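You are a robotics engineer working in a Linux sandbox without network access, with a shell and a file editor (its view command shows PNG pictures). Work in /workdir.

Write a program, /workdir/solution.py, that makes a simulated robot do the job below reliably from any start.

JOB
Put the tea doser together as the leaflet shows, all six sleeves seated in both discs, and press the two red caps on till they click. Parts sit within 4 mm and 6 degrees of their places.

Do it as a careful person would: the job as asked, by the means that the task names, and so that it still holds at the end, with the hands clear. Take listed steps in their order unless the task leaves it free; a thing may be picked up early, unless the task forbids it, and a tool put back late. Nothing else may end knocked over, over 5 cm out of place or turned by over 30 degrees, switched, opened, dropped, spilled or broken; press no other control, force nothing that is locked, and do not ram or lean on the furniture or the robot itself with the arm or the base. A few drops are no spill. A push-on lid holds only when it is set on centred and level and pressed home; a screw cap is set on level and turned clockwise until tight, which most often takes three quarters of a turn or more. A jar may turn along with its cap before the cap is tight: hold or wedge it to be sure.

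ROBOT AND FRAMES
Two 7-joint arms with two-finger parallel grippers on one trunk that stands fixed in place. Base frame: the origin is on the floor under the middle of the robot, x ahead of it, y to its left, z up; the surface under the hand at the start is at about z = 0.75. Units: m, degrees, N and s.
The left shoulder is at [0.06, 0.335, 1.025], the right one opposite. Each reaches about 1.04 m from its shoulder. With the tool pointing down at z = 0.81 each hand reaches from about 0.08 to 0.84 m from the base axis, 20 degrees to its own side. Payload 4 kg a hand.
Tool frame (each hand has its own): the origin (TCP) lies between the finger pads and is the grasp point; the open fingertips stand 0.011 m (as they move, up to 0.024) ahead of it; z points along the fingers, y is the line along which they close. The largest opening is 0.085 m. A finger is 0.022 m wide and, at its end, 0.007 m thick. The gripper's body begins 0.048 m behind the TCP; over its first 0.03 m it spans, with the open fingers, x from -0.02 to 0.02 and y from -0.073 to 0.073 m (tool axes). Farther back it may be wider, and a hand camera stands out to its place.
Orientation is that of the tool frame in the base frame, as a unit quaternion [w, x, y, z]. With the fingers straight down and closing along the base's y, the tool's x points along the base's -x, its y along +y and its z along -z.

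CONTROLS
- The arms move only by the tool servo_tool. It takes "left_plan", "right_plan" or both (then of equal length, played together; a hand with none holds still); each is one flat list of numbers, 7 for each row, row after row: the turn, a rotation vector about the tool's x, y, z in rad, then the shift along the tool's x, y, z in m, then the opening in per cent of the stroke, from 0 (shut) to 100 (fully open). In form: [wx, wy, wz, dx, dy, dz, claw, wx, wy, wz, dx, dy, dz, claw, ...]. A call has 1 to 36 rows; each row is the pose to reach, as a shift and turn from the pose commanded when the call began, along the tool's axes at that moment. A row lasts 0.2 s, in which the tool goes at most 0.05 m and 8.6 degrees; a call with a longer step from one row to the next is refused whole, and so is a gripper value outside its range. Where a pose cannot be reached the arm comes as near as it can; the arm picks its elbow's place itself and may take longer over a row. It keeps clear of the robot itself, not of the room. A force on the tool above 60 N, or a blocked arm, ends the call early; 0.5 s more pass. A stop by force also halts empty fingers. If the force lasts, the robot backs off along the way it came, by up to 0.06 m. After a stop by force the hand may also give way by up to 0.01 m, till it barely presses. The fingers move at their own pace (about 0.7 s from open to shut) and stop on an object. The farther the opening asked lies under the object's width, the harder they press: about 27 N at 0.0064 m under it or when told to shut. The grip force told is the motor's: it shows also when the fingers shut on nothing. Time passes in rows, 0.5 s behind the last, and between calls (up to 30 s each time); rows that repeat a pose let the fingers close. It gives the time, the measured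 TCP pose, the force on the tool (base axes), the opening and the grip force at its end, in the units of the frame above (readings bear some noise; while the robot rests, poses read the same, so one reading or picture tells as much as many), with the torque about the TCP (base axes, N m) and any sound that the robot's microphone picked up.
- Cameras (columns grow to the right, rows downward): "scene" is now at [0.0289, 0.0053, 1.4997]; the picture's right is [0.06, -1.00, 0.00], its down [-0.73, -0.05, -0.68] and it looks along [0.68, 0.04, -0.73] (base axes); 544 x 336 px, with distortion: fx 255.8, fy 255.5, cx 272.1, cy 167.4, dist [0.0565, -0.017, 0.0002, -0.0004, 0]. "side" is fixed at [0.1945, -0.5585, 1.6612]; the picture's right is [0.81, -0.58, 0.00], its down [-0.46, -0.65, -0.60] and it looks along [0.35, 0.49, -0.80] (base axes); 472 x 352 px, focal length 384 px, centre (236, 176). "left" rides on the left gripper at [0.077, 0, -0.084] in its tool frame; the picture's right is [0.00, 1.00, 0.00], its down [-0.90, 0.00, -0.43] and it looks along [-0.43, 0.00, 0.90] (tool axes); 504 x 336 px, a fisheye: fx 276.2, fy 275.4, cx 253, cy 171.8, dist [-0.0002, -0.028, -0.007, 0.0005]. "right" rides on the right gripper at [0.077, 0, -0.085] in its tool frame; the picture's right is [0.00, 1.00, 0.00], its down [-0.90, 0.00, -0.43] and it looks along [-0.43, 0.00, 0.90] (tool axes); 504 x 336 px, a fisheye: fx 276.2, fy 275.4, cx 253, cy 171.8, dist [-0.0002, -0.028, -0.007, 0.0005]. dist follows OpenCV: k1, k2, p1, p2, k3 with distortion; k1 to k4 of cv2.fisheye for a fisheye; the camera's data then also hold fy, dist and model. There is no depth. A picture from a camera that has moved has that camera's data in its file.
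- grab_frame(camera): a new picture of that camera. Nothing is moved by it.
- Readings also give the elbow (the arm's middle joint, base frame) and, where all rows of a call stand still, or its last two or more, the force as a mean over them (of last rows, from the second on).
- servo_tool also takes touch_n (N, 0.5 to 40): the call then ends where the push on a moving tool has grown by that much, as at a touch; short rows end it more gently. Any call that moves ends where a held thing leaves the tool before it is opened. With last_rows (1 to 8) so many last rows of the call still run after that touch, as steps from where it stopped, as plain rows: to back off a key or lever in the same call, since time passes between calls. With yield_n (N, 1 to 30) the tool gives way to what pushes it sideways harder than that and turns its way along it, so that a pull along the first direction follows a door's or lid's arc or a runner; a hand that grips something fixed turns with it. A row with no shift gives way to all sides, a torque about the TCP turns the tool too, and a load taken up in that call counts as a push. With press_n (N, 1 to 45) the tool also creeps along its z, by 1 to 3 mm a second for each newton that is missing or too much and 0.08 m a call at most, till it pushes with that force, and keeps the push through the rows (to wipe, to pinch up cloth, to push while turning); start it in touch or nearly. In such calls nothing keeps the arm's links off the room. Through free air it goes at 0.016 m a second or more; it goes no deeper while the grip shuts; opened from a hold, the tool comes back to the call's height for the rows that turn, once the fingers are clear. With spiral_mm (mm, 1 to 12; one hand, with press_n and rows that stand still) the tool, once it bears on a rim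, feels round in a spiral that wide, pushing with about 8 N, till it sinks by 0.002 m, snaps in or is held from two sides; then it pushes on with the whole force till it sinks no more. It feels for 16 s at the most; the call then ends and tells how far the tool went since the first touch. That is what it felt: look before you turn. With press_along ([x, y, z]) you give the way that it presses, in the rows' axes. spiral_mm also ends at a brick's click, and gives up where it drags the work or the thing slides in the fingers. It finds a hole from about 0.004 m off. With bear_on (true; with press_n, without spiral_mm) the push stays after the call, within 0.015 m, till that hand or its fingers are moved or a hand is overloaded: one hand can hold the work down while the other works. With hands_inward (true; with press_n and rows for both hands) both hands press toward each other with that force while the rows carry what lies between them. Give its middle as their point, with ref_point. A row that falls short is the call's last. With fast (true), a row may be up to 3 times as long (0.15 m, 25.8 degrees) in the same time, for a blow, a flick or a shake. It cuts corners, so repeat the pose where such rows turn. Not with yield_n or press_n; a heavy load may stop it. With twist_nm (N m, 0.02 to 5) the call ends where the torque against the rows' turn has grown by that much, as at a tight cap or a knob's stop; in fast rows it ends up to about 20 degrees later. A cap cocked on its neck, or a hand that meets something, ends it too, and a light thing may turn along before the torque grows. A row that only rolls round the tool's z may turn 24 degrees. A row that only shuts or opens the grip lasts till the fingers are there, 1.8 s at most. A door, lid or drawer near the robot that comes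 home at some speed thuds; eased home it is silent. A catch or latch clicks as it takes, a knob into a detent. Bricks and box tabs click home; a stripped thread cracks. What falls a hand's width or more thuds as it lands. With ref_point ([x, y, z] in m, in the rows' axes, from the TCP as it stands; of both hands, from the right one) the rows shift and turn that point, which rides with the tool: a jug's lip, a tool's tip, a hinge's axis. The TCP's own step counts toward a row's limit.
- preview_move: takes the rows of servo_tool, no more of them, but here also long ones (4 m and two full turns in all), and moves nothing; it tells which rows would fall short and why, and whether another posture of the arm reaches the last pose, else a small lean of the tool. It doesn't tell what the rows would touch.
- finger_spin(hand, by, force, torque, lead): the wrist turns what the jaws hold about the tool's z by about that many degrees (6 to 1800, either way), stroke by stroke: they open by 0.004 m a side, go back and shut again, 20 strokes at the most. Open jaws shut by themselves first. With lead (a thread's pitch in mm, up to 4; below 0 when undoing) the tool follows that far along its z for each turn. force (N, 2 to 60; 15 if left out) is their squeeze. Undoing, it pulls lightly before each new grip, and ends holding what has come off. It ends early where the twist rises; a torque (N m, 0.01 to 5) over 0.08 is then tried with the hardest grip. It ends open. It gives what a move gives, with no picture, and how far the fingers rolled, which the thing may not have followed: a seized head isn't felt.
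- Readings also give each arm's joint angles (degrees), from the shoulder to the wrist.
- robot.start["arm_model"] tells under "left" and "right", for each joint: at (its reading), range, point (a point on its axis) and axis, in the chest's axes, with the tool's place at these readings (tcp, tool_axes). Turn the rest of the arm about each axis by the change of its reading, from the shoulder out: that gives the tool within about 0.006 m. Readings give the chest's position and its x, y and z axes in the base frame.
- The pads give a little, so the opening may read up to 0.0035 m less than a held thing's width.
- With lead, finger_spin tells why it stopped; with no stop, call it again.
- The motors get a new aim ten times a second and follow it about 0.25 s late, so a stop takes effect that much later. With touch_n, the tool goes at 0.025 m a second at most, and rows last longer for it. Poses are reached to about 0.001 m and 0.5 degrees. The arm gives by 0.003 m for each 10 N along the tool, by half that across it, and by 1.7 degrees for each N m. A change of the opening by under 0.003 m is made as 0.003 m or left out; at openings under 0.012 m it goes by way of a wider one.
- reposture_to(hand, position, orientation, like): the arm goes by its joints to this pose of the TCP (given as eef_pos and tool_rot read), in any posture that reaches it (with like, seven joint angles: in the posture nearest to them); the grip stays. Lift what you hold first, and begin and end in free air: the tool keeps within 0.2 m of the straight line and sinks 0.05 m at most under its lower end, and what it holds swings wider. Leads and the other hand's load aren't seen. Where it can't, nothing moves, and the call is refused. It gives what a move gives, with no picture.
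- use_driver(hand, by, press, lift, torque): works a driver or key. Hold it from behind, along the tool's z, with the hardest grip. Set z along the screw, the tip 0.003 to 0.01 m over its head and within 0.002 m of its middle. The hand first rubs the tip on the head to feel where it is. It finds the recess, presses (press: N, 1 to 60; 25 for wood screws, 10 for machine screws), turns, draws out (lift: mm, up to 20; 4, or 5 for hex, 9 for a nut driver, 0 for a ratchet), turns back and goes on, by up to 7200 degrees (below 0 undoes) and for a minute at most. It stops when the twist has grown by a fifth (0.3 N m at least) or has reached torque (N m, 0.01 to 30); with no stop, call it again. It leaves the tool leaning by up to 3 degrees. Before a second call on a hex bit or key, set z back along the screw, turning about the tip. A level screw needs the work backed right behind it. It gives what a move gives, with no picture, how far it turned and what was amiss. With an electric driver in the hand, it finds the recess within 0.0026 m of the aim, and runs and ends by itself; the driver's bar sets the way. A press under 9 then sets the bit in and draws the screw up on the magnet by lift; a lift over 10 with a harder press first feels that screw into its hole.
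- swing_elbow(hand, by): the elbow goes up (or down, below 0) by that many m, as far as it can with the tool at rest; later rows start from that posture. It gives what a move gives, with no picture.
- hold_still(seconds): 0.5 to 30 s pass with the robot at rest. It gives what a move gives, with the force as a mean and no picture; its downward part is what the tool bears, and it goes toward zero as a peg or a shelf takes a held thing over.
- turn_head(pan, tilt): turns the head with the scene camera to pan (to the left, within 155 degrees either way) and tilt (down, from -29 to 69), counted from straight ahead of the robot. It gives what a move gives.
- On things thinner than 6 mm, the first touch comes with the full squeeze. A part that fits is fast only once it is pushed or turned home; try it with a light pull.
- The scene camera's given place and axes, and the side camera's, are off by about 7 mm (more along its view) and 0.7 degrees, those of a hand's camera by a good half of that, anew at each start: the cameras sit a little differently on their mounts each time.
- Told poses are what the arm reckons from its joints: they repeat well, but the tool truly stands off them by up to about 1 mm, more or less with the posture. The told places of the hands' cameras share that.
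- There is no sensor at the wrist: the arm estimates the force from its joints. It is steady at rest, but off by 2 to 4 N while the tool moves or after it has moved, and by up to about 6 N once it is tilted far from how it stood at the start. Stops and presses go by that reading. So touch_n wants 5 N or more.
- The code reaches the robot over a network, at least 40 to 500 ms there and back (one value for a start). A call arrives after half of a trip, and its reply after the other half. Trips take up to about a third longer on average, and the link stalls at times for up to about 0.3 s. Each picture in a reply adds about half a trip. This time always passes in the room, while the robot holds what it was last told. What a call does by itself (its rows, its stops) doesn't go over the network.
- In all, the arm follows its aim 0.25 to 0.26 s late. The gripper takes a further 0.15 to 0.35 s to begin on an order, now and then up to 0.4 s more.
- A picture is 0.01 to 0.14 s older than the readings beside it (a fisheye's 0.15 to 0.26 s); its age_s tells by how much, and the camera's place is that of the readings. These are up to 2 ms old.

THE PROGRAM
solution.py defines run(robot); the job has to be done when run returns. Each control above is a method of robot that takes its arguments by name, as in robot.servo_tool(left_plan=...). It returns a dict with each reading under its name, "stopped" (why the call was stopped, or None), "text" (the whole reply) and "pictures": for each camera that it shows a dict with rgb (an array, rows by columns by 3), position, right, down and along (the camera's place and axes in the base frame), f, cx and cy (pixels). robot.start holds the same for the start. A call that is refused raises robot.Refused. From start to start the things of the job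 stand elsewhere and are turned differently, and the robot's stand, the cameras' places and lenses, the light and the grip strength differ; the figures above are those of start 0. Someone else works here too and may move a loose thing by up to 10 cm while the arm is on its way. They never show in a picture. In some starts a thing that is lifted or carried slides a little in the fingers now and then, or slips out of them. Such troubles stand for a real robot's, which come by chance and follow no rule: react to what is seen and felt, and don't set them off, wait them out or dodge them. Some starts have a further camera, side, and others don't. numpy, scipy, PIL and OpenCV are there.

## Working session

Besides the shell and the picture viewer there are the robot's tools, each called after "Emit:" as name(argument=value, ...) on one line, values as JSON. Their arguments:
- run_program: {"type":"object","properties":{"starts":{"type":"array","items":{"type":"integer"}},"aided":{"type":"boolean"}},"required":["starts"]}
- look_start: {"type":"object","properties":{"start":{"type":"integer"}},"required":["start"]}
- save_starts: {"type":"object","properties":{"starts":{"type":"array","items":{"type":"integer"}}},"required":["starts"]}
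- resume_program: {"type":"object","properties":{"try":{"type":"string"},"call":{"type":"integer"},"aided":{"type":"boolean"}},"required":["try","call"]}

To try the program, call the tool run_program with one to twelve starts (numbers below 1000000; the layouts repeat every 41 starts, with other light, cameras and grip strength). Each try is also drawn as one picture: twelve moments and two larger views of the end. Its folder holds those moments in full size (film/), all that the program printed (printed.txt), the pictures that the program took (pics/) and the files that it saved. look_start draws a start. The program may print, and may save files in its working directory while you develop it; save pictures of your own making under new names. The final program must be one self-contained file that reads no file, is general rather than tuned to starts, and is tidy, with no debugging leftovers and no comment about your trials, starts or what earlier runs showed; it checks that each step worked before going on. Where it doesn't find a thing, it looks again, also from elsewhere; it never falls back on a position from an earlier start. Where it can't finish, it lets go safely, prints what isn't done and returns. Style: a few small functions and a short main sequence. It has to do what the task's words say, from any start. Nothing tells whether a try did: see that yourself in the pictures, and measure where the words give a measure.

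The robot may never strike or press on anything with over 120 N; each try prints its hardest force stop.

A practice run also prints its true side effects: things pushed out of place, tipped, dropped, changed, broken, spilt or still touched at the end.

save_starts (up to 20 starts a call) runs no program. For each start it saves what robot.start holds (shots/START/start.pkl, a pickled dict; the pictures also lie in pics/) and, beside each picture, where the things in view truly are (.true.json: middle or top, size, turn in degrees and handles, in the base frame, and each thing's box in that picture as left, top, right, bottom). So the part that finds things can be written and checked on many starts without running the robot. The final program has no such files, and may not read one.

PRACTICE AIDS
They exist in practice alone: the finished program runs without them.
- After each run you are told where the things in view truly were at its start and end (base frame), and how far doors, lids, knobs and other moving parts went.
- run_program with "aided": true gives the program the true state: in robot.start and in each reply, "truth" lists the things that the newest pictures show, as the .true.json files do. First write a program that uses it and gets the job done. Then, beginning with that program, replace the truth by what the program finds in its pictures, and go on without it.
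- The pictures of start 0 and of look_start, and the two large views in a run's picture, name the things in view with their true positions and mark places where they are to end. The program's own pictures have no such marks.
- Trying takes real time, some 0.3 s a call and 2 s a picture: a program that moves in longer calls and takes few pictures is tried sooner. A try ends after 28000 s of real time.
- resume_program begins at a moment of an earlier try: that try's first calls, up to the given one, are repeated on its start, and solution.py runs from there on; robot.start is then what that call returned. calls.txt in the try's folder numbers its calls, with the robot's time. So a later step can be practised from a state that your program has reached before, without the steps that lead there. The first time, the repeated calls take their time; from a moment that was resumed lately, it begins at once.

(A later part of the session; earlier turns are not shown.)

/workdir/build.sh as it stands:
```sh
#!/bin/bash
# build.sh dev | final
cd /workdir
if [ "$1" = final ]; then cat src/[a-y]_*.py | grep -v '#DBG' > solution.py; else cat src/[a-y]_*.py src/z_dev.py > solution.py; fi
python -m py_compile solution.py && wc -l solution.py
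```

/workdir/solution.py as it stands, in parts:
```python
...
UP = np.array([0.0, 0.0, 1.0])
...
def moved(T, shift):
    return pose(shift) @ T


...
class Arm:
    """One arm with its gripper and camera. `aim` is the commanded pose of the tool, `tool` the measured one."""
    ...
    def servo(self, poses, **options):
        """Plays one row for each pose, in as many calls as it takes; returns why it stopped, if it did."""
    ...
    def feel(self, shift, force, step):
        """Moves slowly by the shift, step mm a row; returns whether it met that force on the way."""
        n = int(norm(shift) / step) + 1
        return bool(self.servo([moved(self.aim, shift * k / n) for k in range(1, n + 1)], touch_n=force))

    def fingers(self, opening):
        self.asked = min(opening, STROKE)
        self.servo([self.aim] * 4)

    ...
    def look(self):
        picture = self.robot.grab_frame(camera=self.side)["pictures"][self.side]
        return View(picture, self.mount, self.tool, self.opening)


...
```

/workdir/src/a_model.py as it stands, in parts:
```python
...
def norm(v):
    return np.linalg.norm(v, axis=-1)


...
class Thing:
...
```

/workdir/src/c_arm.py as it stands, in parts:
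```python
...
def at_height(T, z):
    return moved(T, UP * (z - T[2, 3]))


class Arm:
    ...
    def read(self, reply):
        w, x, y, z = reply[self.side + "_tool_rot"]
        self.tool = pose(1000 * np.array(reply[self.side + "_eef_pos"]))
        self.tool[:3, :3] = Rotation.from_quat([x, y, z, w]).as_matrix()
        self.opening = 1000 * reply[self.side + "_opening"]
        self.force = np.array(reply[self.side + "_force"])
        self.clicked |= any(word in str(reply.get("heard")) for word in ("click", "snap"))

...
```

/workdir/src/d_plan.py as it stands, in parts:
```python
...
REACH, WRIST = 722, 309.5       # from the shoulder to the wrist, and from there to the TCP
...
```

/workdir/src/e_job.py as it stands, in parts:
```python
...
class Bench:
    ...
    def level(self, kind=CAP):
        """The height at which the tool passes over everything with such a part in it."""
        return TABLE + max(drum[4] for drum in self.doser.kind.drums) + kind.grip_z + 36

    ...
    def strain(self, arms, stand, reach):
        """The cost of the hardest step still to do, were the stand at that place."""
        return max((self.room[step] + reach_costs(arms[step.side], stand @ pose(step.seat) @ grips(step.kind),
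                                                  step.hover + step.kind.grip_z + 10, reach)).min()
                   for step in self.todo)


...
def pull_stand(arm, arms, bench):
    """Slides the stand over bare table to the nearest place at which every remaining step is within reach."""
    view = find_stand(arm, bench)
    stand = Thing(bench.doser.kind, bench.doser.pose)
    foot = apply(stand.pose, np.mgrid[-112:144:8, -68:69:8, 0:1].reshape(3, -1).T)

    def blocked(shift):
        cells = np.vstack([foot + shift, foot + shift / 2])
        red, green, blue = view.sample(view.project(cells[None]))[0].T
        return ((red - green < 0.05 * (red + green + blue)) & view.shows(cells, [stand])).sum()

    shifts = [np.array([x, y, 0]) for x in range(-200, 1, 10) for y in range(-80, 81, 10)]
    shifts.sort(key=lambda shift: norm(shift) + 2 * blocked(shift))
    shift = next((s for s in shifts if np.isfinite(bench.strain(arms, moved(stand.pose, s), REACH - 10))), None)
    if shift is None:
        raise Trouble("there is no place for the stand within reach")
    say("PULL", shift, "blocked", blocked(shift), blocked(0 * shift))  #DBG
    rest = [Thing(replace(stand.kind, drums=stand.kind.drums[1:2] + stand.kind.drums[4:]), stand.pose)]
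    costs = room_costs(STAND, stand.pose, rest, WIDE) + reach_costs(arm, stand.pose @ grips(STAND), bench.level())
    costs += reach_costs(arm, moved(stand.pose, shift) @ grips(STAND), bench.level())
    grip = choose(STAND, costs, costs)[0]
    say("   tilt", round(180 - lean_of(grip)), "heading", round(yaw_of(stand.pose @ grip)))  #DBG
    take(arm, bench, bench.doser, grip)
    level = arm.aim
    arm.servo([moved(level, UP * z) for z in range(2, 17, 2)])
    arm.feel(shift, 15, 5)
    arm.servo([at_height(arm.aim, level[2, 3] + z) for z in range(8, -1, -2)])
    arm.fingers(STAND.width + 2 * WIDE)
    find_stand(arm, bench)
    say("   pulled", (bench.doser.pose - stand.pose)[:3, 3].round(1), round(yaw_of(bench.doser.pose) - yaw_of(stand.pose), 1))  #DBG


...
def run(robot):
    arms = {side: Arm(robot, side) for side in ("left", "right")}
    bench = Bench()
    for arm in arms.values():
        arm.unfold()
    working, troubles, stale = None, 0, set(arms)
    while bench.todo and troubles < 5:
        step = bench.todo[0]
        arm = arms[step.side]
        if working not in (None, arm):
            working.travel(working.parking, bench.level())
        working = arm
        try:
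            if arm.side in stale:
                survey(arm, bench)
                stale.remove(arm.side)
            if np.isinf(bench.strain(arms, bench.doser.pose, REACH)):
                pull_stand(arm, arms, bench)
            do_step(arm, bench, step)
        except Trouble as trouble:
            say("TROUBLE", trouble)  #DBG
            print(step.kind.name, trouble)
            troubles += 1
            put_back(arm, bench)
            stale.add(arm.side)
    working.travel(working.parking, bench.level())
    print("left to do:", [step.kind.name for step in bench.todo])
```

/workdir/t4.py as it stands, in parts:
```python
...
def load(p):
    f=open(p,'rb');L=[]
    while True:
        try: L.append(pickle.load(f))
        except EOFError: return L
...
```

```bash
cd /workdir; cat > lg <<'EOF'
#!/bin/bash
# lg RUNDIR [pattern]: compact log
grep -v -E 'servo|\[pic|TRUTH' runs/$1*/log.txt | sed -E 's/ +/ /g; s/\[ /[/g' | awk '/^STEP|^TROUBLE|^PULL/{printf "\n%s |", $0; next}{printf "%s |", $0}' | cut -c1-${2:-700}; echo
EOF
chmod +x lg; ./lg 018
```

```text
 mount [-6.03 -4.19 3.11 -0.32 0.15 0.09] fingers [-0.87 -2.33 0.24] [1.14 0.26 0.37] | found [('stan', 759, 59, -4), ('lid', 753, -329, 0), ('hopp', 770, -220, 0), ('beak', 739, -427, 0), ('brid', 658, -227, 82), ('cap', 629, -418, 0), ('cap', 637, -369, 0), ('spac', 644, -319, 0)] |
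PULL [-100 -80 0] blocked 0 0 | tilt 35 heading 31 | part 0.8 [-0.8 0.4 -0.6 0.1 -0. 0.1] | pulled [-72.8 -50.8 0. ] 7.6 |
TROUBLE there is no way to handle the beaker | found [('stan', 687, 8, 3), ('lid', 752, -328, 0), ('hopp', 767, -221, 0), ('beak', 740, -427, 0), ('brid', 658, -227, 81), ('cap', 637, -369, 0), ('cap', 629, -418, 0), ('spac', 644, -319, 0)] |
PULL [-30 -30 0] blocked 1 0 | tilt 25 heading 28 | part 0.85 [-0.7 0.3 -1.2 0.1 -0.1 0.1] | pulled [-29.5 -21.4 0. ] 5.1 |
STEP beaker tilt 15 headings -10 8 | part 0.89 [-0.3 -0. -0.5 0. 0. 0. ] | gripped 0.78 [0.2 0.1 -0.3 0. -0. 0. ] point [-0.8 0.3 9.8] | held 0.85 [-0.6 0.6 -0.6 0. -0.1 0. ] | doser 277 0.95 [-0.3 -0.7 -0.4 -0. -0.3 0.1] | held 0.77 [0.5 -0.1 0. 0.1 -0.1 -0. ] | doser 143 0.95 [0.8 0. 0.2 0. 0.3 0.1] | held 0.8 [0.5 -0. 0.6 -0.1 -0.6 -0. ] | doser 103 0.5 [-0. 1. -0.2 0. 0. -0.5] | aligned [0.2 0.1 7.5 0.1 -0.1 -0.1] | down 0 [0.1 -0.1 -0.6 0.1 -0.1 -0.1] | SEATED beaker 0.94 [-0.2 0.1 -0.3 -0. 0. 0. ] | mount [-0.56 -4.51 -6.8 -0.19 0.45 -0.15] fingers [0.93 -0.03 0.83] [0.16 0.58 0.09] | found [('stan', 658, -14, 9), ('cove', 708, 397, 47), ('cup ', 713, 242, 47), ('slee', 611, 193, 0), (
STEP cup disc tilt 30 headings 7 -31 | part 0.66 [-0.2 0.2 -0.4 -0. 0. -0.8] | gripped 0.68 [0. 0.1 -0.2 0. 0. 0.7] point [0. -0.3 12.3] | held 0.7 [-0.7 0.7 0.4 0.2 0.1 0.1] | doser 371 0.78 [-0.9 1.3 -0.5 0. -0. -0.2] | held 0.65 [0.3 -0.1 -0.2 -0.1 -0.2 0.2] | doser 44 0.89 [0.3 -0.6 0.5 -0. 0.1 0.1] | aligned [0.5 0.2 96.1 -0.2 -0.1 0.1] | down 0 [0.4 0.1 -0.5 -0.1 -0.2 0.2] | SEATED cup disc 0.75 [0.1 -0.2 -0.1 0. 0. 0.2] |
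STEP sleeve tilt 10 headings -45 3 | part 0.95 [-0.6 0.3 -0.2 0. -0. 0. ] | gripped 0.72 [0.7 0.2 0.1 0. 0. 0. ] point [0.3 -0.2 12.2] | held 0.56 [0.4 -0.5 0.1 -0.7 -0.1 0. ] | doser 458 0.79 [0.8 0.1 0.3 -0. -0.2 0.3] | cup 0.8 [-0.2 0. 0.4 0. -0. 0.5] twist 0 | held 0.71 [0.2 -0.1 -0.1 1. 0.7 -0. ] | doser 421 0.8 [0.2 -0.2 -1.5 0.1 0.1 -0. ] | cup 0.85 [0.1 -0.1 -0.4 0. 0. -0.4] twist 0.5 | held 0.62 [-0.2 -0. -0. 0.1 -0.4 0. ] | doser 354 0.76 [-0.3 -0.4 1.1 -0.1 0.3 0.1] | cup 0.77 [0.3 0.1 -0.3 0.1 0.1 0.1] twist 0.1 | aligned [0.3 0. 9. 0.2 -0.2 -0.2] | down 0 [0.3 -0.2 -0. 0.2 -0.2 -0.2] | SEATED sleeve 0.87 [-0.1 -0.1 -0.1 -0. -0. 0. ] |
STEP sleeve tilt 25 headings 10 -86 | part 0.88 [0.2 0.2 -0.1 0. 0. -0. ] | gripped 0.53 [0.2 0.8 0.1 -0. 0. -0. ] point [1.3 -0.4 12.5] | held 0.63 [-1.8 -1.3 -0.2 0.4 0. 0. ] | doser 617 0.78 [-1. 0.5 0.2 0. -0.3 -0. ] | cup 0.8 [-0. 0.4 0.4 0. -0. -0.1] twist 0.2 | held 0.65 [-0.2 0.1 -0.3 0.2 0.2 -0. ] | doser 573 0.82 [0.2 -0. -0.4 0.1 0. -0.1] | cup 0.83 [-0.2 -0.1 0. 0.1 -0. 0.4] twist 0.1 | held 0.66 [0.2 -0.5 -0.1 0.2 0. 0. ] | doser 492 0.79 [-0.3 0.1 0.3 0. -0. -0.1] | cup 0.75 [-0.1 -0.1 -0.1 0.2 -0.1 -0. ] twist 0.4 | aligned [0.2 -0.1 9.1 0.1 0.1 0.3] | down 0 [0.1 0.3 -0.6 0.4 -0.1 0.2] | SEATED sleeve 0.92 [1. 0.1 0.1 0. 0. 0. ] |
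STEP sleeve tilt 20 headings 10 4 | part 0.93 [0.3 -0.3 -0.1 0. -0. 0. ] | gripped 0.67 [0.1 0.6 0.1 -0. 0. -0. ] point [-0.4 -0.4 12.8] | held 0.58 [-0.4 -0. 0.5 0. 0.7 0. ] | doser 553 0.78 [0.9 -0.1 -0.1 -0. 0.1 0. ] | cup 0.83 [0.1 -0.3 0.5 0.1 0. 0.1] twist 0.4 | held 0.67 [-0.1 -0.1 0.2 0.1 0.3 -0. ] | doser 469 0.75 [-0.4 -0.2 -0.7 0. 0.2 0. ] | cup 0.74 [0.4 -0.3 0. 0. -0. -0.3] twist 0.5 | held 0.67 [0.4 0. -0. 0.1 0.1 -0. ] | doser 411 0.72 [-0.1 0. -0.2 0. -0.2 0. ] | cup 0.79 [0.2 -0.3 -0.3 0.1 -0.1 0. ] twist 0.3 | aligned [0.1 -0.3 8.9 0.1 0. -0.1] | down 0 [0.7 0. 0.7 0.1 -0.1 -0. ] | SEATED sleeve 1.0 [-0.3 -0. -0. -0. 0. 0. ] |
STEP sleeve tilt 25 headings 10 -81 | part 0.86 [0.7 -0.4 -0. -0. 0. 0. ] | gripped 0.62 [0.1 -0.2 0.1 0. 0. -0. ] point [0.7 -0.2 12. ] | held 0.72 [-1.8 -0.5 0.4 -0.2 0.3 0. ] | doser 721 0.81 [-0.7 1. 0.5 -0.2 0.1 0. ] | cup 0.81 [0.4 0.6 0.5 0.1 0. -0.1] twist 0.3 | held 0.66 [0.3 -0.3 0.2 0.1 0.2 0. ] | doser 649 0.77 [-0.6 -0.8 0.2 0. -0. -0.1] | cup 0.76 [0.3 -0.4 -0.1 0. -0.1 0.4] twist 0.2 | held 0.75 [-0.1 -0.1 -0.1 -0.2 0.1 0. ] | doser 572 0.75 [-0.4 0.9 -0.5 0.1 -0.1 -0. ] | cup 0.72 [0. -0.5 -1.3 0.1 -0. 0.1] twist 0.5 | aligned [-0.4 0.2 8.3 -0.2 0.2 -0.1] | down 0 [-0. 1.6 0.1 0.1 0.1 0. ] | SEATED sleeve 0.92 [0.5 0.2 0.2 0. 0. -0. ] |
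STEP sleeve tilt 15 headings 10 -46 | part 0.95 [0.1 -0.7 -0.2 0. -0. -0. ] | gripped 0.6 [0.6 0.1 0.1 0. 0. 0. ] point [1.3 0. 13.6] | held 0.62 [-1.3 0.3 0.3 0. 0.6 -0. ] | doser 576 0.79 [0.2 0.5 1.4 0. 0.1 -0. ] | cup 0.79 [0.3 -0.9 0.2 -0. -0.1 -0.2] twist 0.6 | held 0.71 [0.2 -0.4 0.9 0.1 0.4 -0. ] | doser 483 0.84 [-0.2 0.3 0.3 -0. -0.1 -0.2] | cup 0.78 [0.1 -1.1 1. 0. -0. 0.1] twist 0.5 | held 0.75 [-0.2 0.3 0.2 -0.1 -0.1 -0. ] | doser 459 0.78 [-0.3 1.4 -1.7 -0.1 0.1 -0. ] | cup 0.69 [0.6 -1.1 0.4 -0. 0.1 0.4] twist 0.6 | aligned [-0.3 -0.5 8.7 -0.3 0. -0.3] | down 0 [0.5 -0.4 0.8 0.2 -0.3 -0.2] | SEATED sleeve 0.92 [-0.5 1.1 -0.1 0. -0. -0. ] |
STEP sleeve tilt 15 headings 10 -1 | part 0.96 [0.8 -0.8 -0.1 0. -0. 0. ] | gripped 0.62 [0.4 0.8 0. -0. 0. 0. ] point [0.7 -0.3 13.5] | held 0.53 [-0.2 0.1 0.4 -0.1 0.5 -0. ] | doser 594 0.76 [0.1 0.6 0.4 0. -0.2 0.2] | cup 0.72 [0.4 -0.4 0.4 -0. -0.1 -0.6] twist 1.0 | held 0.75 [-0.1 -0.3 0.8 -0.1 0.5 -0. ] | doser 469 0.86 [-0.9 0.3 -1.4 -0.1 0.2 -0. ] | cup 0.79 [0.8 -0.1 0.1 0.1 -0.1 -0. ] twist 0.4 | held 0.78 [0.2 0.1 0.2 -0.2 -0.2 -0. ] | doser 363 0.77 [-0.8 0. -0. -0.1 -0.2 0. ] | cup 0.66 [1.9 -0.2 0.8 -0. -0.1 -0.4] twist 0.4 | aligned [0.1 0.2 8.4 -0.2 0. 0. ] | down 0 [0.2 0. 0.6 -0.2 0. 0. ] | SEATED sleeve 0.91 [-0.6 0.3 -0.2 0. -0. 0. ] |
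STEP cover disc tilt 30 headings 7 -31 | part 0.81 [-0.6 -0.3 -0.5 -0. 0. 0. ] | gripped 0.78 [-0.1 0.1 -0.2 0.1 0.1 0.1] point [0. -0.1 13.1] | held 0.84 [-0.5 0.7 -0.2 0.1 0.2 2.8] | doser 593 0.74 [-1.5 0.2 -0.4 -0. -0. -0. ] | cup 0.75 [-0.2 0.4 0.1 -0. 0.1 0.7] twist -0.0 | held 0.78 [-0.1 0. 0.4 -0.3 -0.2 0.3] | doser 46 0.87 [-0.5 -0.1 -0. 0.1 0.1 -0.1] | cup 0.0 [0. 0. 0. 0. 0. -0.] twist 0.7 | aligned [0.2 -0.1 58. -0.2 -0.1 0.1] | down 0 [0.6 -0.5 -0.3 -0.3 -0.3 -0.1] | SEATED cover disc 0.83 [0.4 0.1 0.2 -0. -0. 0.7] |
STEP spacer tilt 30 headings 0 29 | part 0.87 [-0.3 -0.4 -0.2 0. 0.1 -0. ] | gripped 0.54 [-0. 0.2 -0.1 0. 0. -0. ] point [-0.1 -0. 12.7] | held 0.58 [-0.1 0.5 -0.4 0.2 -0.2 0. ] | doser 563 0.77 [0.1 0.2 -0.2 0.1 -0.2 -0.4] | held 0.59 [0.2 0.5 -0.5 0.2 0.1 -0. ] | doser 403 0.77 [0.2 0.4 -0.3 -0. 0.1 0.3] | aligned [-0.2 -0.1 69. -0. -0. 0.2] | down 0 [-0.8 0.1 -1. 0. 0.2 0.2] | SEATED spacer 0.85 [-1.7 -0.4 -0.1 -0. 0. -0. ] |
STEP bridge tilt 35 headings 81 8 | part 0.92 [1.1 3.3 0.2 0. 0. 0.1] | gripped 0.76 [0.1 2.1 -0. 0. 0. 0.3] point [0.5 -2.1 10.5] | held 0.69 [-1.8 -1.7 -0.4 0. 0.1 -0.3] | doser 347 0.76 [0.2 -1.5 0.2 -0. -0.1 -0.1] | held 0.78 [0.1 0. 0.2 0. 0. 0.1] | doser 102 0.95 [-0.3 0.5 0.3 -0. 0.1 0.1] | aligned [-0.5 0.9 22.9 -0. 0.1 0.2] | down 0 [0.3 0.5 -0.1 -0.1 -0. 0.2] | SEATED bridge 0.78 [-0.2 0.2 -0.2 -0. -0. 0.1] |
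STEP cap tilt 25 headings -5 29 | part 0.87 [0.1 -0.3 -0.1 0. 0. 0. ] | gripped 0.63 [-0.1 -0.3 -0. 0. 0. -0. ] point [-0.9 0.3 12.8] | held 0.83 [-0.3 1.3 -0.2 -0. -0.1 -0. ] | doser 302 0.82 [-0.2 0.6 -0.7 0. 0.2 -0.3] | held 0.88 [-0.1 -0. -0.3 0. -0.1 0. ] | doser 209 0.88 [-0.1 -0.2 0.4 -0.1 -0.1 0.1] | aligned [1.1 -0.5 14.4 0.1 -0.3 -0.2] | down 0 [0.8 -0.4 1.4 -0.1 0.1 -0.1] | SEATED cap 0.85 [-0.5 -0.2 0. -0. 0. -0. ] | press 15 [-5.6 -2.2 14.6] [-0.1 -0.4 -12.8] False | press 22 [-2.7 -1.9 21.6] [-0.5 -0.4 -13. ] False | press 30 [-4.6 -2.4 29.8] [-1.1 -0.8 -14.4] True |
STEP cap tilt 25 headings -10 28 | part 0.91 [0.3 -0.1 -0. -0. 0. 0. ] | gripped 0.71 [-0.3 -0.3 -0.1 -0. -0. -0. ] point [-1.4 0.3 12.8] | held 0.75 [0.2 1.3 -0.5 0.2 0.1 0. ] | doser 224 0.85 [0.1 0.1 -0.3 -0. 0.1 0.1] | held 0.95 [-0.2 -0.2 -0.3 -0. -0.1 0. ] | doser 226 0.88 [-0.3 0.1 0.1 -0. -0.1 0.3] | aligned [0.5 -0.1 13.6 0.1 0.2 -0.1] | down 0 [0.3 -0.3 -0.2 -0. -0.1 -0.2] | SEATED cap 0.85 [0.1 0.2 0.2 -0. -0. -0. ] | press 15 [-5.1 -1.9 15.6] [0.4 0.3 -13.4] False | press 22 [-4. -2.8 23.3] [-0.2 -0.3 -14.2] True |
STEP hopper tilt 30 headings 10 29 | part 0.82 [2.7 0.5 0.5 0. 0. -0. ] | gripped 0.68 [-0.1 0. 0.5 0. 0. 0. ] point [0.3 -0.4 0. ] | held 0.76 [0.1 0.8 -0.3 0.1 -0. -0. ] | doser 271 0.89 [0. 0.4 0.5 0.1 -0. -0.4] | held 0.76 [-0.1 -0.1 -0.2 -0. -0. 0. ] | doser 135 0.89 [-0.2 0. 0.1 -0.1 -0. 0.4] | held 0.76 [0.1 -0.1 0. -0. 0. -0. ] | doser 133 0.89 [0. -0.1 -0.1 0. 0. 0. ] | aligned [-0.6 -0.6 36.2 -0.3 0.1 -0.2] | down 0 [0.7 -0.1 0.9 0.2 -0.3 -0. ] | SEATED hopper 0.77 [-0.1 -0.2 0.6 -0. 0. 0. ] |
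STEP lid tilt 25 headings 0 29 | part 0.81 [1.2 -1.1 -0.3 0. -0. 0. ] | gripped 0.7 [-0. -0.3 -0.7 0. -0. 0. ] point [-0.8 -0.1 14.1] | held 0.57 [0.3 1. -0.3 0.4 -0.1 0. ] | doser 251 0.9 [-0.1 -0. 0.6 0.1 0. -0.4] | held 0.67 [0.1 0.2 -0.1 0.1 -0.4 0. ] | doser 167 0.9 [0.5 0.1 -0.5 -0.2 -0. 0.2] | aligned [-0.2 0.4 9.4 0.2 0.1 -0. ] | down 0 [0.8 0.8 -1.1 0.2 -0.4 -0.1] | SEATED lid 0.5 [0.2 0.3 -0.3 0. -0. -0. ] |
```

```bash
cd /workdir && awk '/^PULL/{f=1} /^STEP/{f=0} f' runs/018_start2/log.txt | cut -c1-190 | head -50
```

```text
PULL [-100  -80    0] blocked 0 0
   tilt 35 heading 31
      servo right 10 {} at [752.9  54.8 969.9] miss [-0.4  0.6  0.3 -0.1 -0.   0.2] F [-0.3  2.3 -0.8] open 24.5  t=50.9  
      [pic 16 ]
   part 0.8 [-0.8  0.4 -0.6  0.1 -0.   0.1]
      servo right 3 {} at [752.3  55.5 955.2] miss [ 0.1  0.4  0.3  0.   0.  -0.1] F [ 0.2  0.4 -1.6] open 24.5  t=52.3  
      servo right 9 {'touch_n': 10} at [752.4  56.1 915.3] miss [ 0.4 -0.1  0.3  0.   0.  -0.1] F [-1.5  0.4 -0.1] open 24.5  t=54.6  
      servo right 4 {} at [753.   54.8 915.1] miss [ 0.2  1.3  0.4 -0.1 -0.  -0. ] F [ 0.1 -2.6 -0.7] open 11.9  t=56.5  
      servo right 8 {} at [752.7  54.9 915.4] miss [-9.   1.  13.2 -0.  -0.9 -0. ] F [  5.3   1.2 -12. ] open 11.9  t=58.6  
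      servo right 26 {'touch_n': 15} at [658.5 -18.8 931.5] miss [ 7.  -1.4  4.7  0.   0.  -0.1] F [ 0.   1.5 -0.6] open 5.3 STOP stopped in row 25 (right hand): the held thing left the tool
      servo right 5 {} at [658.4 -18.7 915.1] miss [-0.2 -0.1  0.2  0.  -0.1  0. ] F [ 0.3  1.3 -1.1] open 5.3  t=65.7  
      servo right 4 {} at [658.4 -18.7 915.1] miss [-0.2 -0.1  0.2  0.  -0.1  0. ] F [ 0.2  1.4 -1.1] open 24.5  t=67.5  
      servo right 10 {} at [ 580.     0.3 1059.9] miss [ 0.  -0.3  0.1 -0.2  0.1  0.1] F [ 0.6  1.5 -0.6] open 24.5  t=70.1  
      [pic 25 ]
      TRUTH doser stand (0.702, 0.008, 0.844) 3.0 0 [0.75, 0.937]
   pulled [-72.8 -50.8   0. ] 7.6
TROUBLE there is no way to handle the beaker
      servo right 9 {} at [ 600.1 -210.3 1069.4] miss [-0.2  0.3  0.6  0.2 -0.3  0.1] F [-0.5  1.  -0.5] open 85.1  t=78.0  
      [pic 27 ]
      servo right 11 {} at [ 658.6 -363.8  994.1] miss [ 0.2  0.7  0.  -0.2 -0.   0. ] F [-0.7  0.9 -2.6] open 85.1  t=82.3  
      [pic 29 ]
      servo right 16 {} at [ 704.6 -306.9 1006.1] miss [-0.3 -0.2 -0.3 -0.1 -0.  -0. ] F [-0.2  0.8 -1.6] open 85.1  t=86.2  
      [pic 31 ]
      servo right 9 {} at [ 575.8 -299.8  993.1] miss [-0.1 -0.4  0.  -0.2  0.1 -0.2] F [ 1.5  2.8 -0.1] open 85.1  t=88.8  
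      [pic 33 ]
      servo right 11 {} at [ 579.5   -0.  1060. ] miss [-0.4 -0.1 -0.3 -0.1 -0.2  0.1] F [-0.7  0.5 -0.8] open 85.1  t=91.7  
      [pic 35 ]
   found [('stan', 687, 8, 3), ('lid', 752, -328, 0), ('hopp', 767, -221, 0), ('beak', 740, -427, 0), ('brid', 658, -227, 81), ('cap', 637, -369, 0), ('cap', 629, -418, 0), ('spac', 644, -31
      servo right 1 {} at [ 579.5   -0.2 1060.1] miss [-0.3  0.1 -0.3 -0.1 -0.1  0.1] F [-0.7  0.6 -0.7] open 85.1  t=101.2  
      [pic 37 ]
PULL [-30 -30   0] blocked 1 0
   tilt 25 heading 28
      servo right 8 {} at [681.7   5.4 971.9] miss [ 0.2  0.1 -0.4  0.1  0.   0.1] F [-0.2  1.  -1.1] open 24.1  t=108.0  
      [pic 39 ]
   part 0.85 [-0.7  0.3 -1.2  0.1 -0.1  0.1]
      servo right 3 {} at [681.    5.3 957.2] miss [ 0.2  0.3 -0.7  0.3  0.1 -0.2] F [ 0.   1.  -0.5] open 24.1  t=109.4  
      servo right 9 {'touch_n': 10} at [681.    6.1 916.2] miss [ 0.  -0.4  0.5  0.1  0.  -0.1] F [0.2 1.4 0.4] open 24.1  t=111.8  
      servo right 4 {} at [681.7   4.7 916. ] miss [-0.1  1.1  0.7 -0.1  0.  -0.1] F [ 1.8 -1.4 -0.3] open 11.9  t=113.6  
      servo right 8 {} at [679.9   4.9 917.9] miss [-7.4  0.1 12.8  0.1 -0.9 -0.1] F [  5.7   1.9 -16.6] open 11.9  t=115.8  
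      servo right 9 {'touch_n': 15} at [650.7 -20.  924.6] miss [-1.7 -4.   8.1  0.5 -0.2 -0.2] F [  5.7   6.6 -13. ] open 11.5  t=118.2  
      servo right 5 {} at [650.  -18.5 923.6] miss [ 4.7 -5.7 -5.5  0.6  0.6 -0.3] F [-1.3  4.3  6.2] open 11.5  t=119.8  
      servo right 4 {} at [650.  -18.5 923.6] miss [ 4.7 -5.7 -5.5  0.6  0.6 -0.3] F [ 1.4  1.8 -0.2] open 23.4  t=122.0  
      servo right 9 {} at [ 580.     0.3 1060. ] miss [ 0.1 -0.3  0.  -0.1  0.3 -0.2] F [-0.8  1.8 -1.5] open 23.4  t=124.4  
      [pic 48 ]
      TRUTH doser stand (0.673, -0.012, 0.844) 8.0 0 [0.75, 0.937]
   pulled [-29.5 -21.4   0. ] 5.1
```

```bash
cd /workdir && sed -n '17,22p' runs/018_start2/calls.txt; awk '/^STEP cover/{f=1} /^STEP spacer/{f=0} f' runs/018_start2/log.txt | grep -E 'TRUTH cover|held|gripped' | cut -c1-150; python - <<'EOF'
import pickle
f=open('/workdir/runs/018_start2/rec.pkl','rb')
for i in range(24):
    n,kw,r=pickle.load(f)
    if i>=18 and n!='grab_frame': print(i,n,r['right_grasp_force'],r['right_opening'],r['right_ft_torque'],r['stopped'])
EOF
cat src/[a-y]_*.py > solution.py && cat >> solution.py <<'EOF'

def run(robot):
    arm = Arm(robot, "right"); arm.asked = 0
    for k in range(8):
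        arm.servo([moved(arm.aim, UP*3), moved(arm.aim, UP*6)])
    arm.look()
    for k in range(4):
        arm.servo([moved(arm.aim, np.array([-5,-4,0])*j) for j in range(1,6)])
        arm.look()
    arm.feel(-60*UP, 20, 3)
    arm.fingers(24)
    arm.look()
EOF
cat src/z_dev.py >> solution.py
```

```text
17 52.3 s servo_tool
18 54.6 s servo_tool
19 56.5 s servo_tool
20 58.6 s servo_tool
21 64.1 s servo_tool
22 65.7 s servo_tool
   gripped 0.78 [-0.1  0.1 -0.2  0.1  0.1  0.1] point [ 0.  -0.1 13.1]
      TRUTH cover disc (0.552, 0.05, 0.975) -108.0 0 [0.961, 0.989]
   held 0.84 [-0.5  0.7 -0.2  0.1  0.2  2.8]
      TRUTH cover disc (0.657, -0.014, 0.959) -110.0 0 [0.944, 0.974]
   held 0.78 [-0.1  0.   0.4 -0.3 -0.2  0.3]
      TRUTH cover disc (0.657, -0.015, 0.896) -111.0 0 [0.882, 0.91]
18 servo_tool 0.0 0.0245 [-0.16, -0.09, -0.02] None
19 servo_tool 20.5 0.0119 [-0.06, -0.14, -0.08] None
20 servo_tool 21.1 0.0119 [-0.03, -0.19, -0.05] None
21 servo_tool 0.0 0.0053 [-0.03, 0.06, -0.02] stopped in row 25 (right hand): the held thing left the tool; the commanded pose is now the measured one
22 servo_tool 0.1 0.0053 [0.01, 0.05, -0.09] None
23 servo_tool 0.1 0.0245 [0.01, 0.05, -0.09] None
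```

Emit:
resume_program(try="018_start2", call=19, aided=true)

```text
start 2: the program ran to its end; ended at 77 s after 20 calls; force stops 0; side effects: none; picture: runs/019_start2/film.png
truly, at the start (base frame, m): doser stand middle [0.774, 0.057, 0.844], turned -4.0 degrees; cup disc middle [0.713, 0.242, 0.769], turned -73.0 degrees; cover disc middle [0.707, 0.396, 0.768], turned -73.0 degrees; dosing sleeve middle [0.601, 0.437, 0.774], turned -88.0 degrees; dosing sleeve middle [0.603, 0.388, 0.774], turned -88.0 degrees; dosing sleeve middle [0.605, 0.339, 0.774], turned -88.0 degrees; dosing sleeve middle [0.607, 0.29, 0.774], turned -88.0 degrees; dosing sleeve middle [0.609, 0.241, 0.774], turned -88.0 degrees; dosing sleeve middle [0.61, 0.193, 0.774], turned -88.0 degrees; spacer middle [0.644, -0.319, 0.777], turned -98.0 degrees; hopper bridge middle [0.657, -0.227, 0.77], turned -98.0 degrees; hopper middle [0.77, -0.221, 0.803], turned -98.0 degrees; hopper lid middle [0.754, -0.329, 0.768], turned -98.0 degrees; catch beaker middle [0.739, -0.426, 0.778], turned -98.0 degrees; retaining cap middle [0.637, -0.369, 0.762], turned -98.0 degrees; retaining cap middle [0.629, -0.418, 0.762], turned -98.0 degrees
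truly, at the end (base frame, m): doser stand middle [0.673, -0.016, 0.844], turned 6.0 degrees; cup disc middle [0.713, 0.242, 0.769], turned -73.0 degrees; cover disc middle [0.707, 0.396, 0.768], turned -73.0 degrees; dosing sleeve middle [0.601, 0.437, 0.774], turned -88.0 degrees; dosing sleeve middle [0.603, 0.388, 0.774], turned -88.0 degrees; dosing sleeve middle [0.605, 0.339, 0.774], turned -88.0 degrees; dosing sleeve middle [0.607, 0.29, 0.774], turned -88.0 degrees; dosing sleeve middle [0.609, 0.241, 0.774], turned -88.0 degrees; dosing sleeve middle [0.61, 0.193, 0.774], turned -88.0 degrees; spacer middle [0.644, -0.319, 0.777], turned -98.0 degrees; hopper bridge middle [0.657, -0.227, 0.77], turned -98.0 degrees; hopper middle [0.77, -0.221, 0.803], turned -98.0 degrees; hopper lid middle [0.754, -0.329, 0.768], turned -98.0 degrees; catch beaker middle [0.739, -0.426, 0.778], turned -98.0 degrees; retaining cap middle [0.637, -0.369, 0.762], turned -98.0 degrees; retaining cap middle [0.629, -0.418, 0.762], turned -98.0 degrees
```

```bash
cd /workdir && grep -v -E 'TRUTH (dosing|cup|cov|hop|catch|spac|ret)' runs/019_start2/log.txt | cut -c1-200
```

```text
      servo right 2 {} at [753.   54.9 915. ] miss [-3.3 -0.   5.   0.1 -0.4 -0. ] F [ 1.9 -1.3 -5.6] open 11.9  t=57.4  
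      servo right 2 {} at [752.9  54.9 915.1] miss [-6.8 -0.1  9.8  0.1 -0.5 -0. ] F [  6.    0.9 -11.7] open 11.9  t=58.4  
      servo right 2 {} at [752.5  54.9 915.3] miss [-10.4  -0.3  14.3   0.   -1.   -0. ] F [  5.5   1.2 -11.5] open 11.9  t=59.4  
      servo right 2 {} at [751.1  54.8 915.7] miss [-14.6  -1.   18.2   0.2  -1.6  -0. ] F [  4.4   2.  -11.9] open 11.9  t=60.4  
      servo right 2 {} at [751.   54.8 916. ] miss [-18.   -1.   22.8   0.2  -2.   -0. ] F [-0.1  0.  -0.4] open 11.9 STOP stopped in row 2 (right hand): the arm was blocked; the commanded pose is now
      servo right 2 {} at [751.1  54.9 916. ] miss [-3.2 -0.   5.1  0.  -0.1  0. ] F [ 2.9  2.3 -6.6] open 11.9  t=62.9 ['stops so far: 1'] {'stops so far': 1}
      servo right 2 {} at [751.2  54.9 916.2] miss [-6.2  0.  10.   0.  -0.5  0. ] F [  5.3   3.6 -12.4] open 11.9  t=63.9 ['stops so far: 1'] {'stops so far': 1}
      servo right 2 {} at [750.8  54.8 916.4] miss [-9.7 -0.1 14.7  0.1 -0.9 -0. ] F [  5.1   4.3 -12.3] open 11.9  t=64.9 ['stops so far: 1'] {'stops so far': 1}
      [pic 9 ]
      TRUTH doser stand (0.772, 0.056, 0.844) -4.0 0 [0.75, 0.937]
      servo right 5 {} at [723.7  36.7 918.1] miss [-9.5 -2.8 12.8  0.2 -0.8  0. ] F [  4.9   5.1 -14.6] open 11.9  t=66.6 ['stops so far: 1'] {'stops so far': 1}
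      [pic 11 ]
      TRUTH doser stand (0.746, 0.04, 0.844) -1.0 1 [0.75, 0.938]
      servo right 5 {} at [700.   17.  921.8] miss [-6.4 -2.4 10.4  0.4 -0.5 -0.2] F [  5.5   5.7 -14. ] open 11.9  t=68.4 ['stops so far: 1'] {'stops so far': 1}
      [pic 13 ]
      TRUTH doser stand (0.724, 0.023, 0.844) 0.0 1 [0.75, 0.938]
      servo right 5 {} at [674.1  -3.3 921.9] miss [-7.1 -2.6  9.8  0.3 -0.7 -0.2] F [  4.5   5.2 -13.9] open 11.9  t=70.1 ['stops so far: 1'] {'stops so far': 1}
      [pic 15 ]
      TRUTH doser stand (0.698, 0.003, 0.844) 3.0 0 [0.75, 0.938]
      servo right 5 {} at [649.  -23.2 922.2] miss [-7.  -2.7  9.5  0.4 -0.7 -0.2] F [  4.   6. -15.] open 11.9  t=71.8 ['stops so far: 1'] {'stops so far': 1}
      [pic 17 ]
      TRUTH doser stand (0.673, -0.016, 0.844) 6.0 0 [0.75, 0.938]
      servo right 21 {'touch_n': 20} at [650.9 -21.4 916.1] miss [ 24.5  -3.3 -34.3   0.3   1.4  -0.3] F [ 0.7  1.2 -3.6] open 11.9 TOUCH t=75.2 ['stops so far: 1', "stopped in row 13 (right hand): th
      servo right 4 {} at [650.6 -21.2 916.7] miss [ 0.2 -0.3 -0.6 -0.   0.   0. ] F [-0.3  1.3 -1.3] open 23.4  t=77.0 ['stops so far: 1'] {'stops so far': 1}
      [pic 20 ]
```

```bash
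cd /workdir
python - <<'EOF'
s=open('src/e_job.py').read()
s=s.replace('''"""Slides the stand over bare table to the nearest place at which every remaining step is within reach."""''','''"""Slides the stand, by one stroke, over bare table toward a place where every remaining step is within reach."""''')
s=s.replace('''    rest = [Thing(replace''','''    shift = shift / max(np.ceil(norm(shift) / 60), 1)
    rest = [Thing(replace''')
s=s.replace('''    arm.servo([moved(level, UP * z) for z in range(2, 17, 2)])
    arm.feel(shift, 15, 5)
    arm.servo([at_height(arm.aim, level[2, 3] + z) for z in range(8, -1, -2)])''','''    arm.servo([moved(level, UP * z) for z in (3, 6, 9, 11)])
    arm.feel(shift * (1 + 5 / max(norm(shift), 1)), 15, 5)
    arm.servo([at_height(arm.tool, level[2, 3])] * 3)''')
s=s.replace('''            if np.isinf(bench.strain(arms, bench.doser.pose, REACH)):
                pull_stand(arm, arms, bench)
''','''            for _ in range(5):
                if np.isinf(bench.strain(arms, bench.doser.pose, REACH)):
                    pull_stand(arm, arms, bench)
''')
open('src/e_job.py','w').write(s)
EOF
./build.sh dev
```

```text
945 solution.py
```

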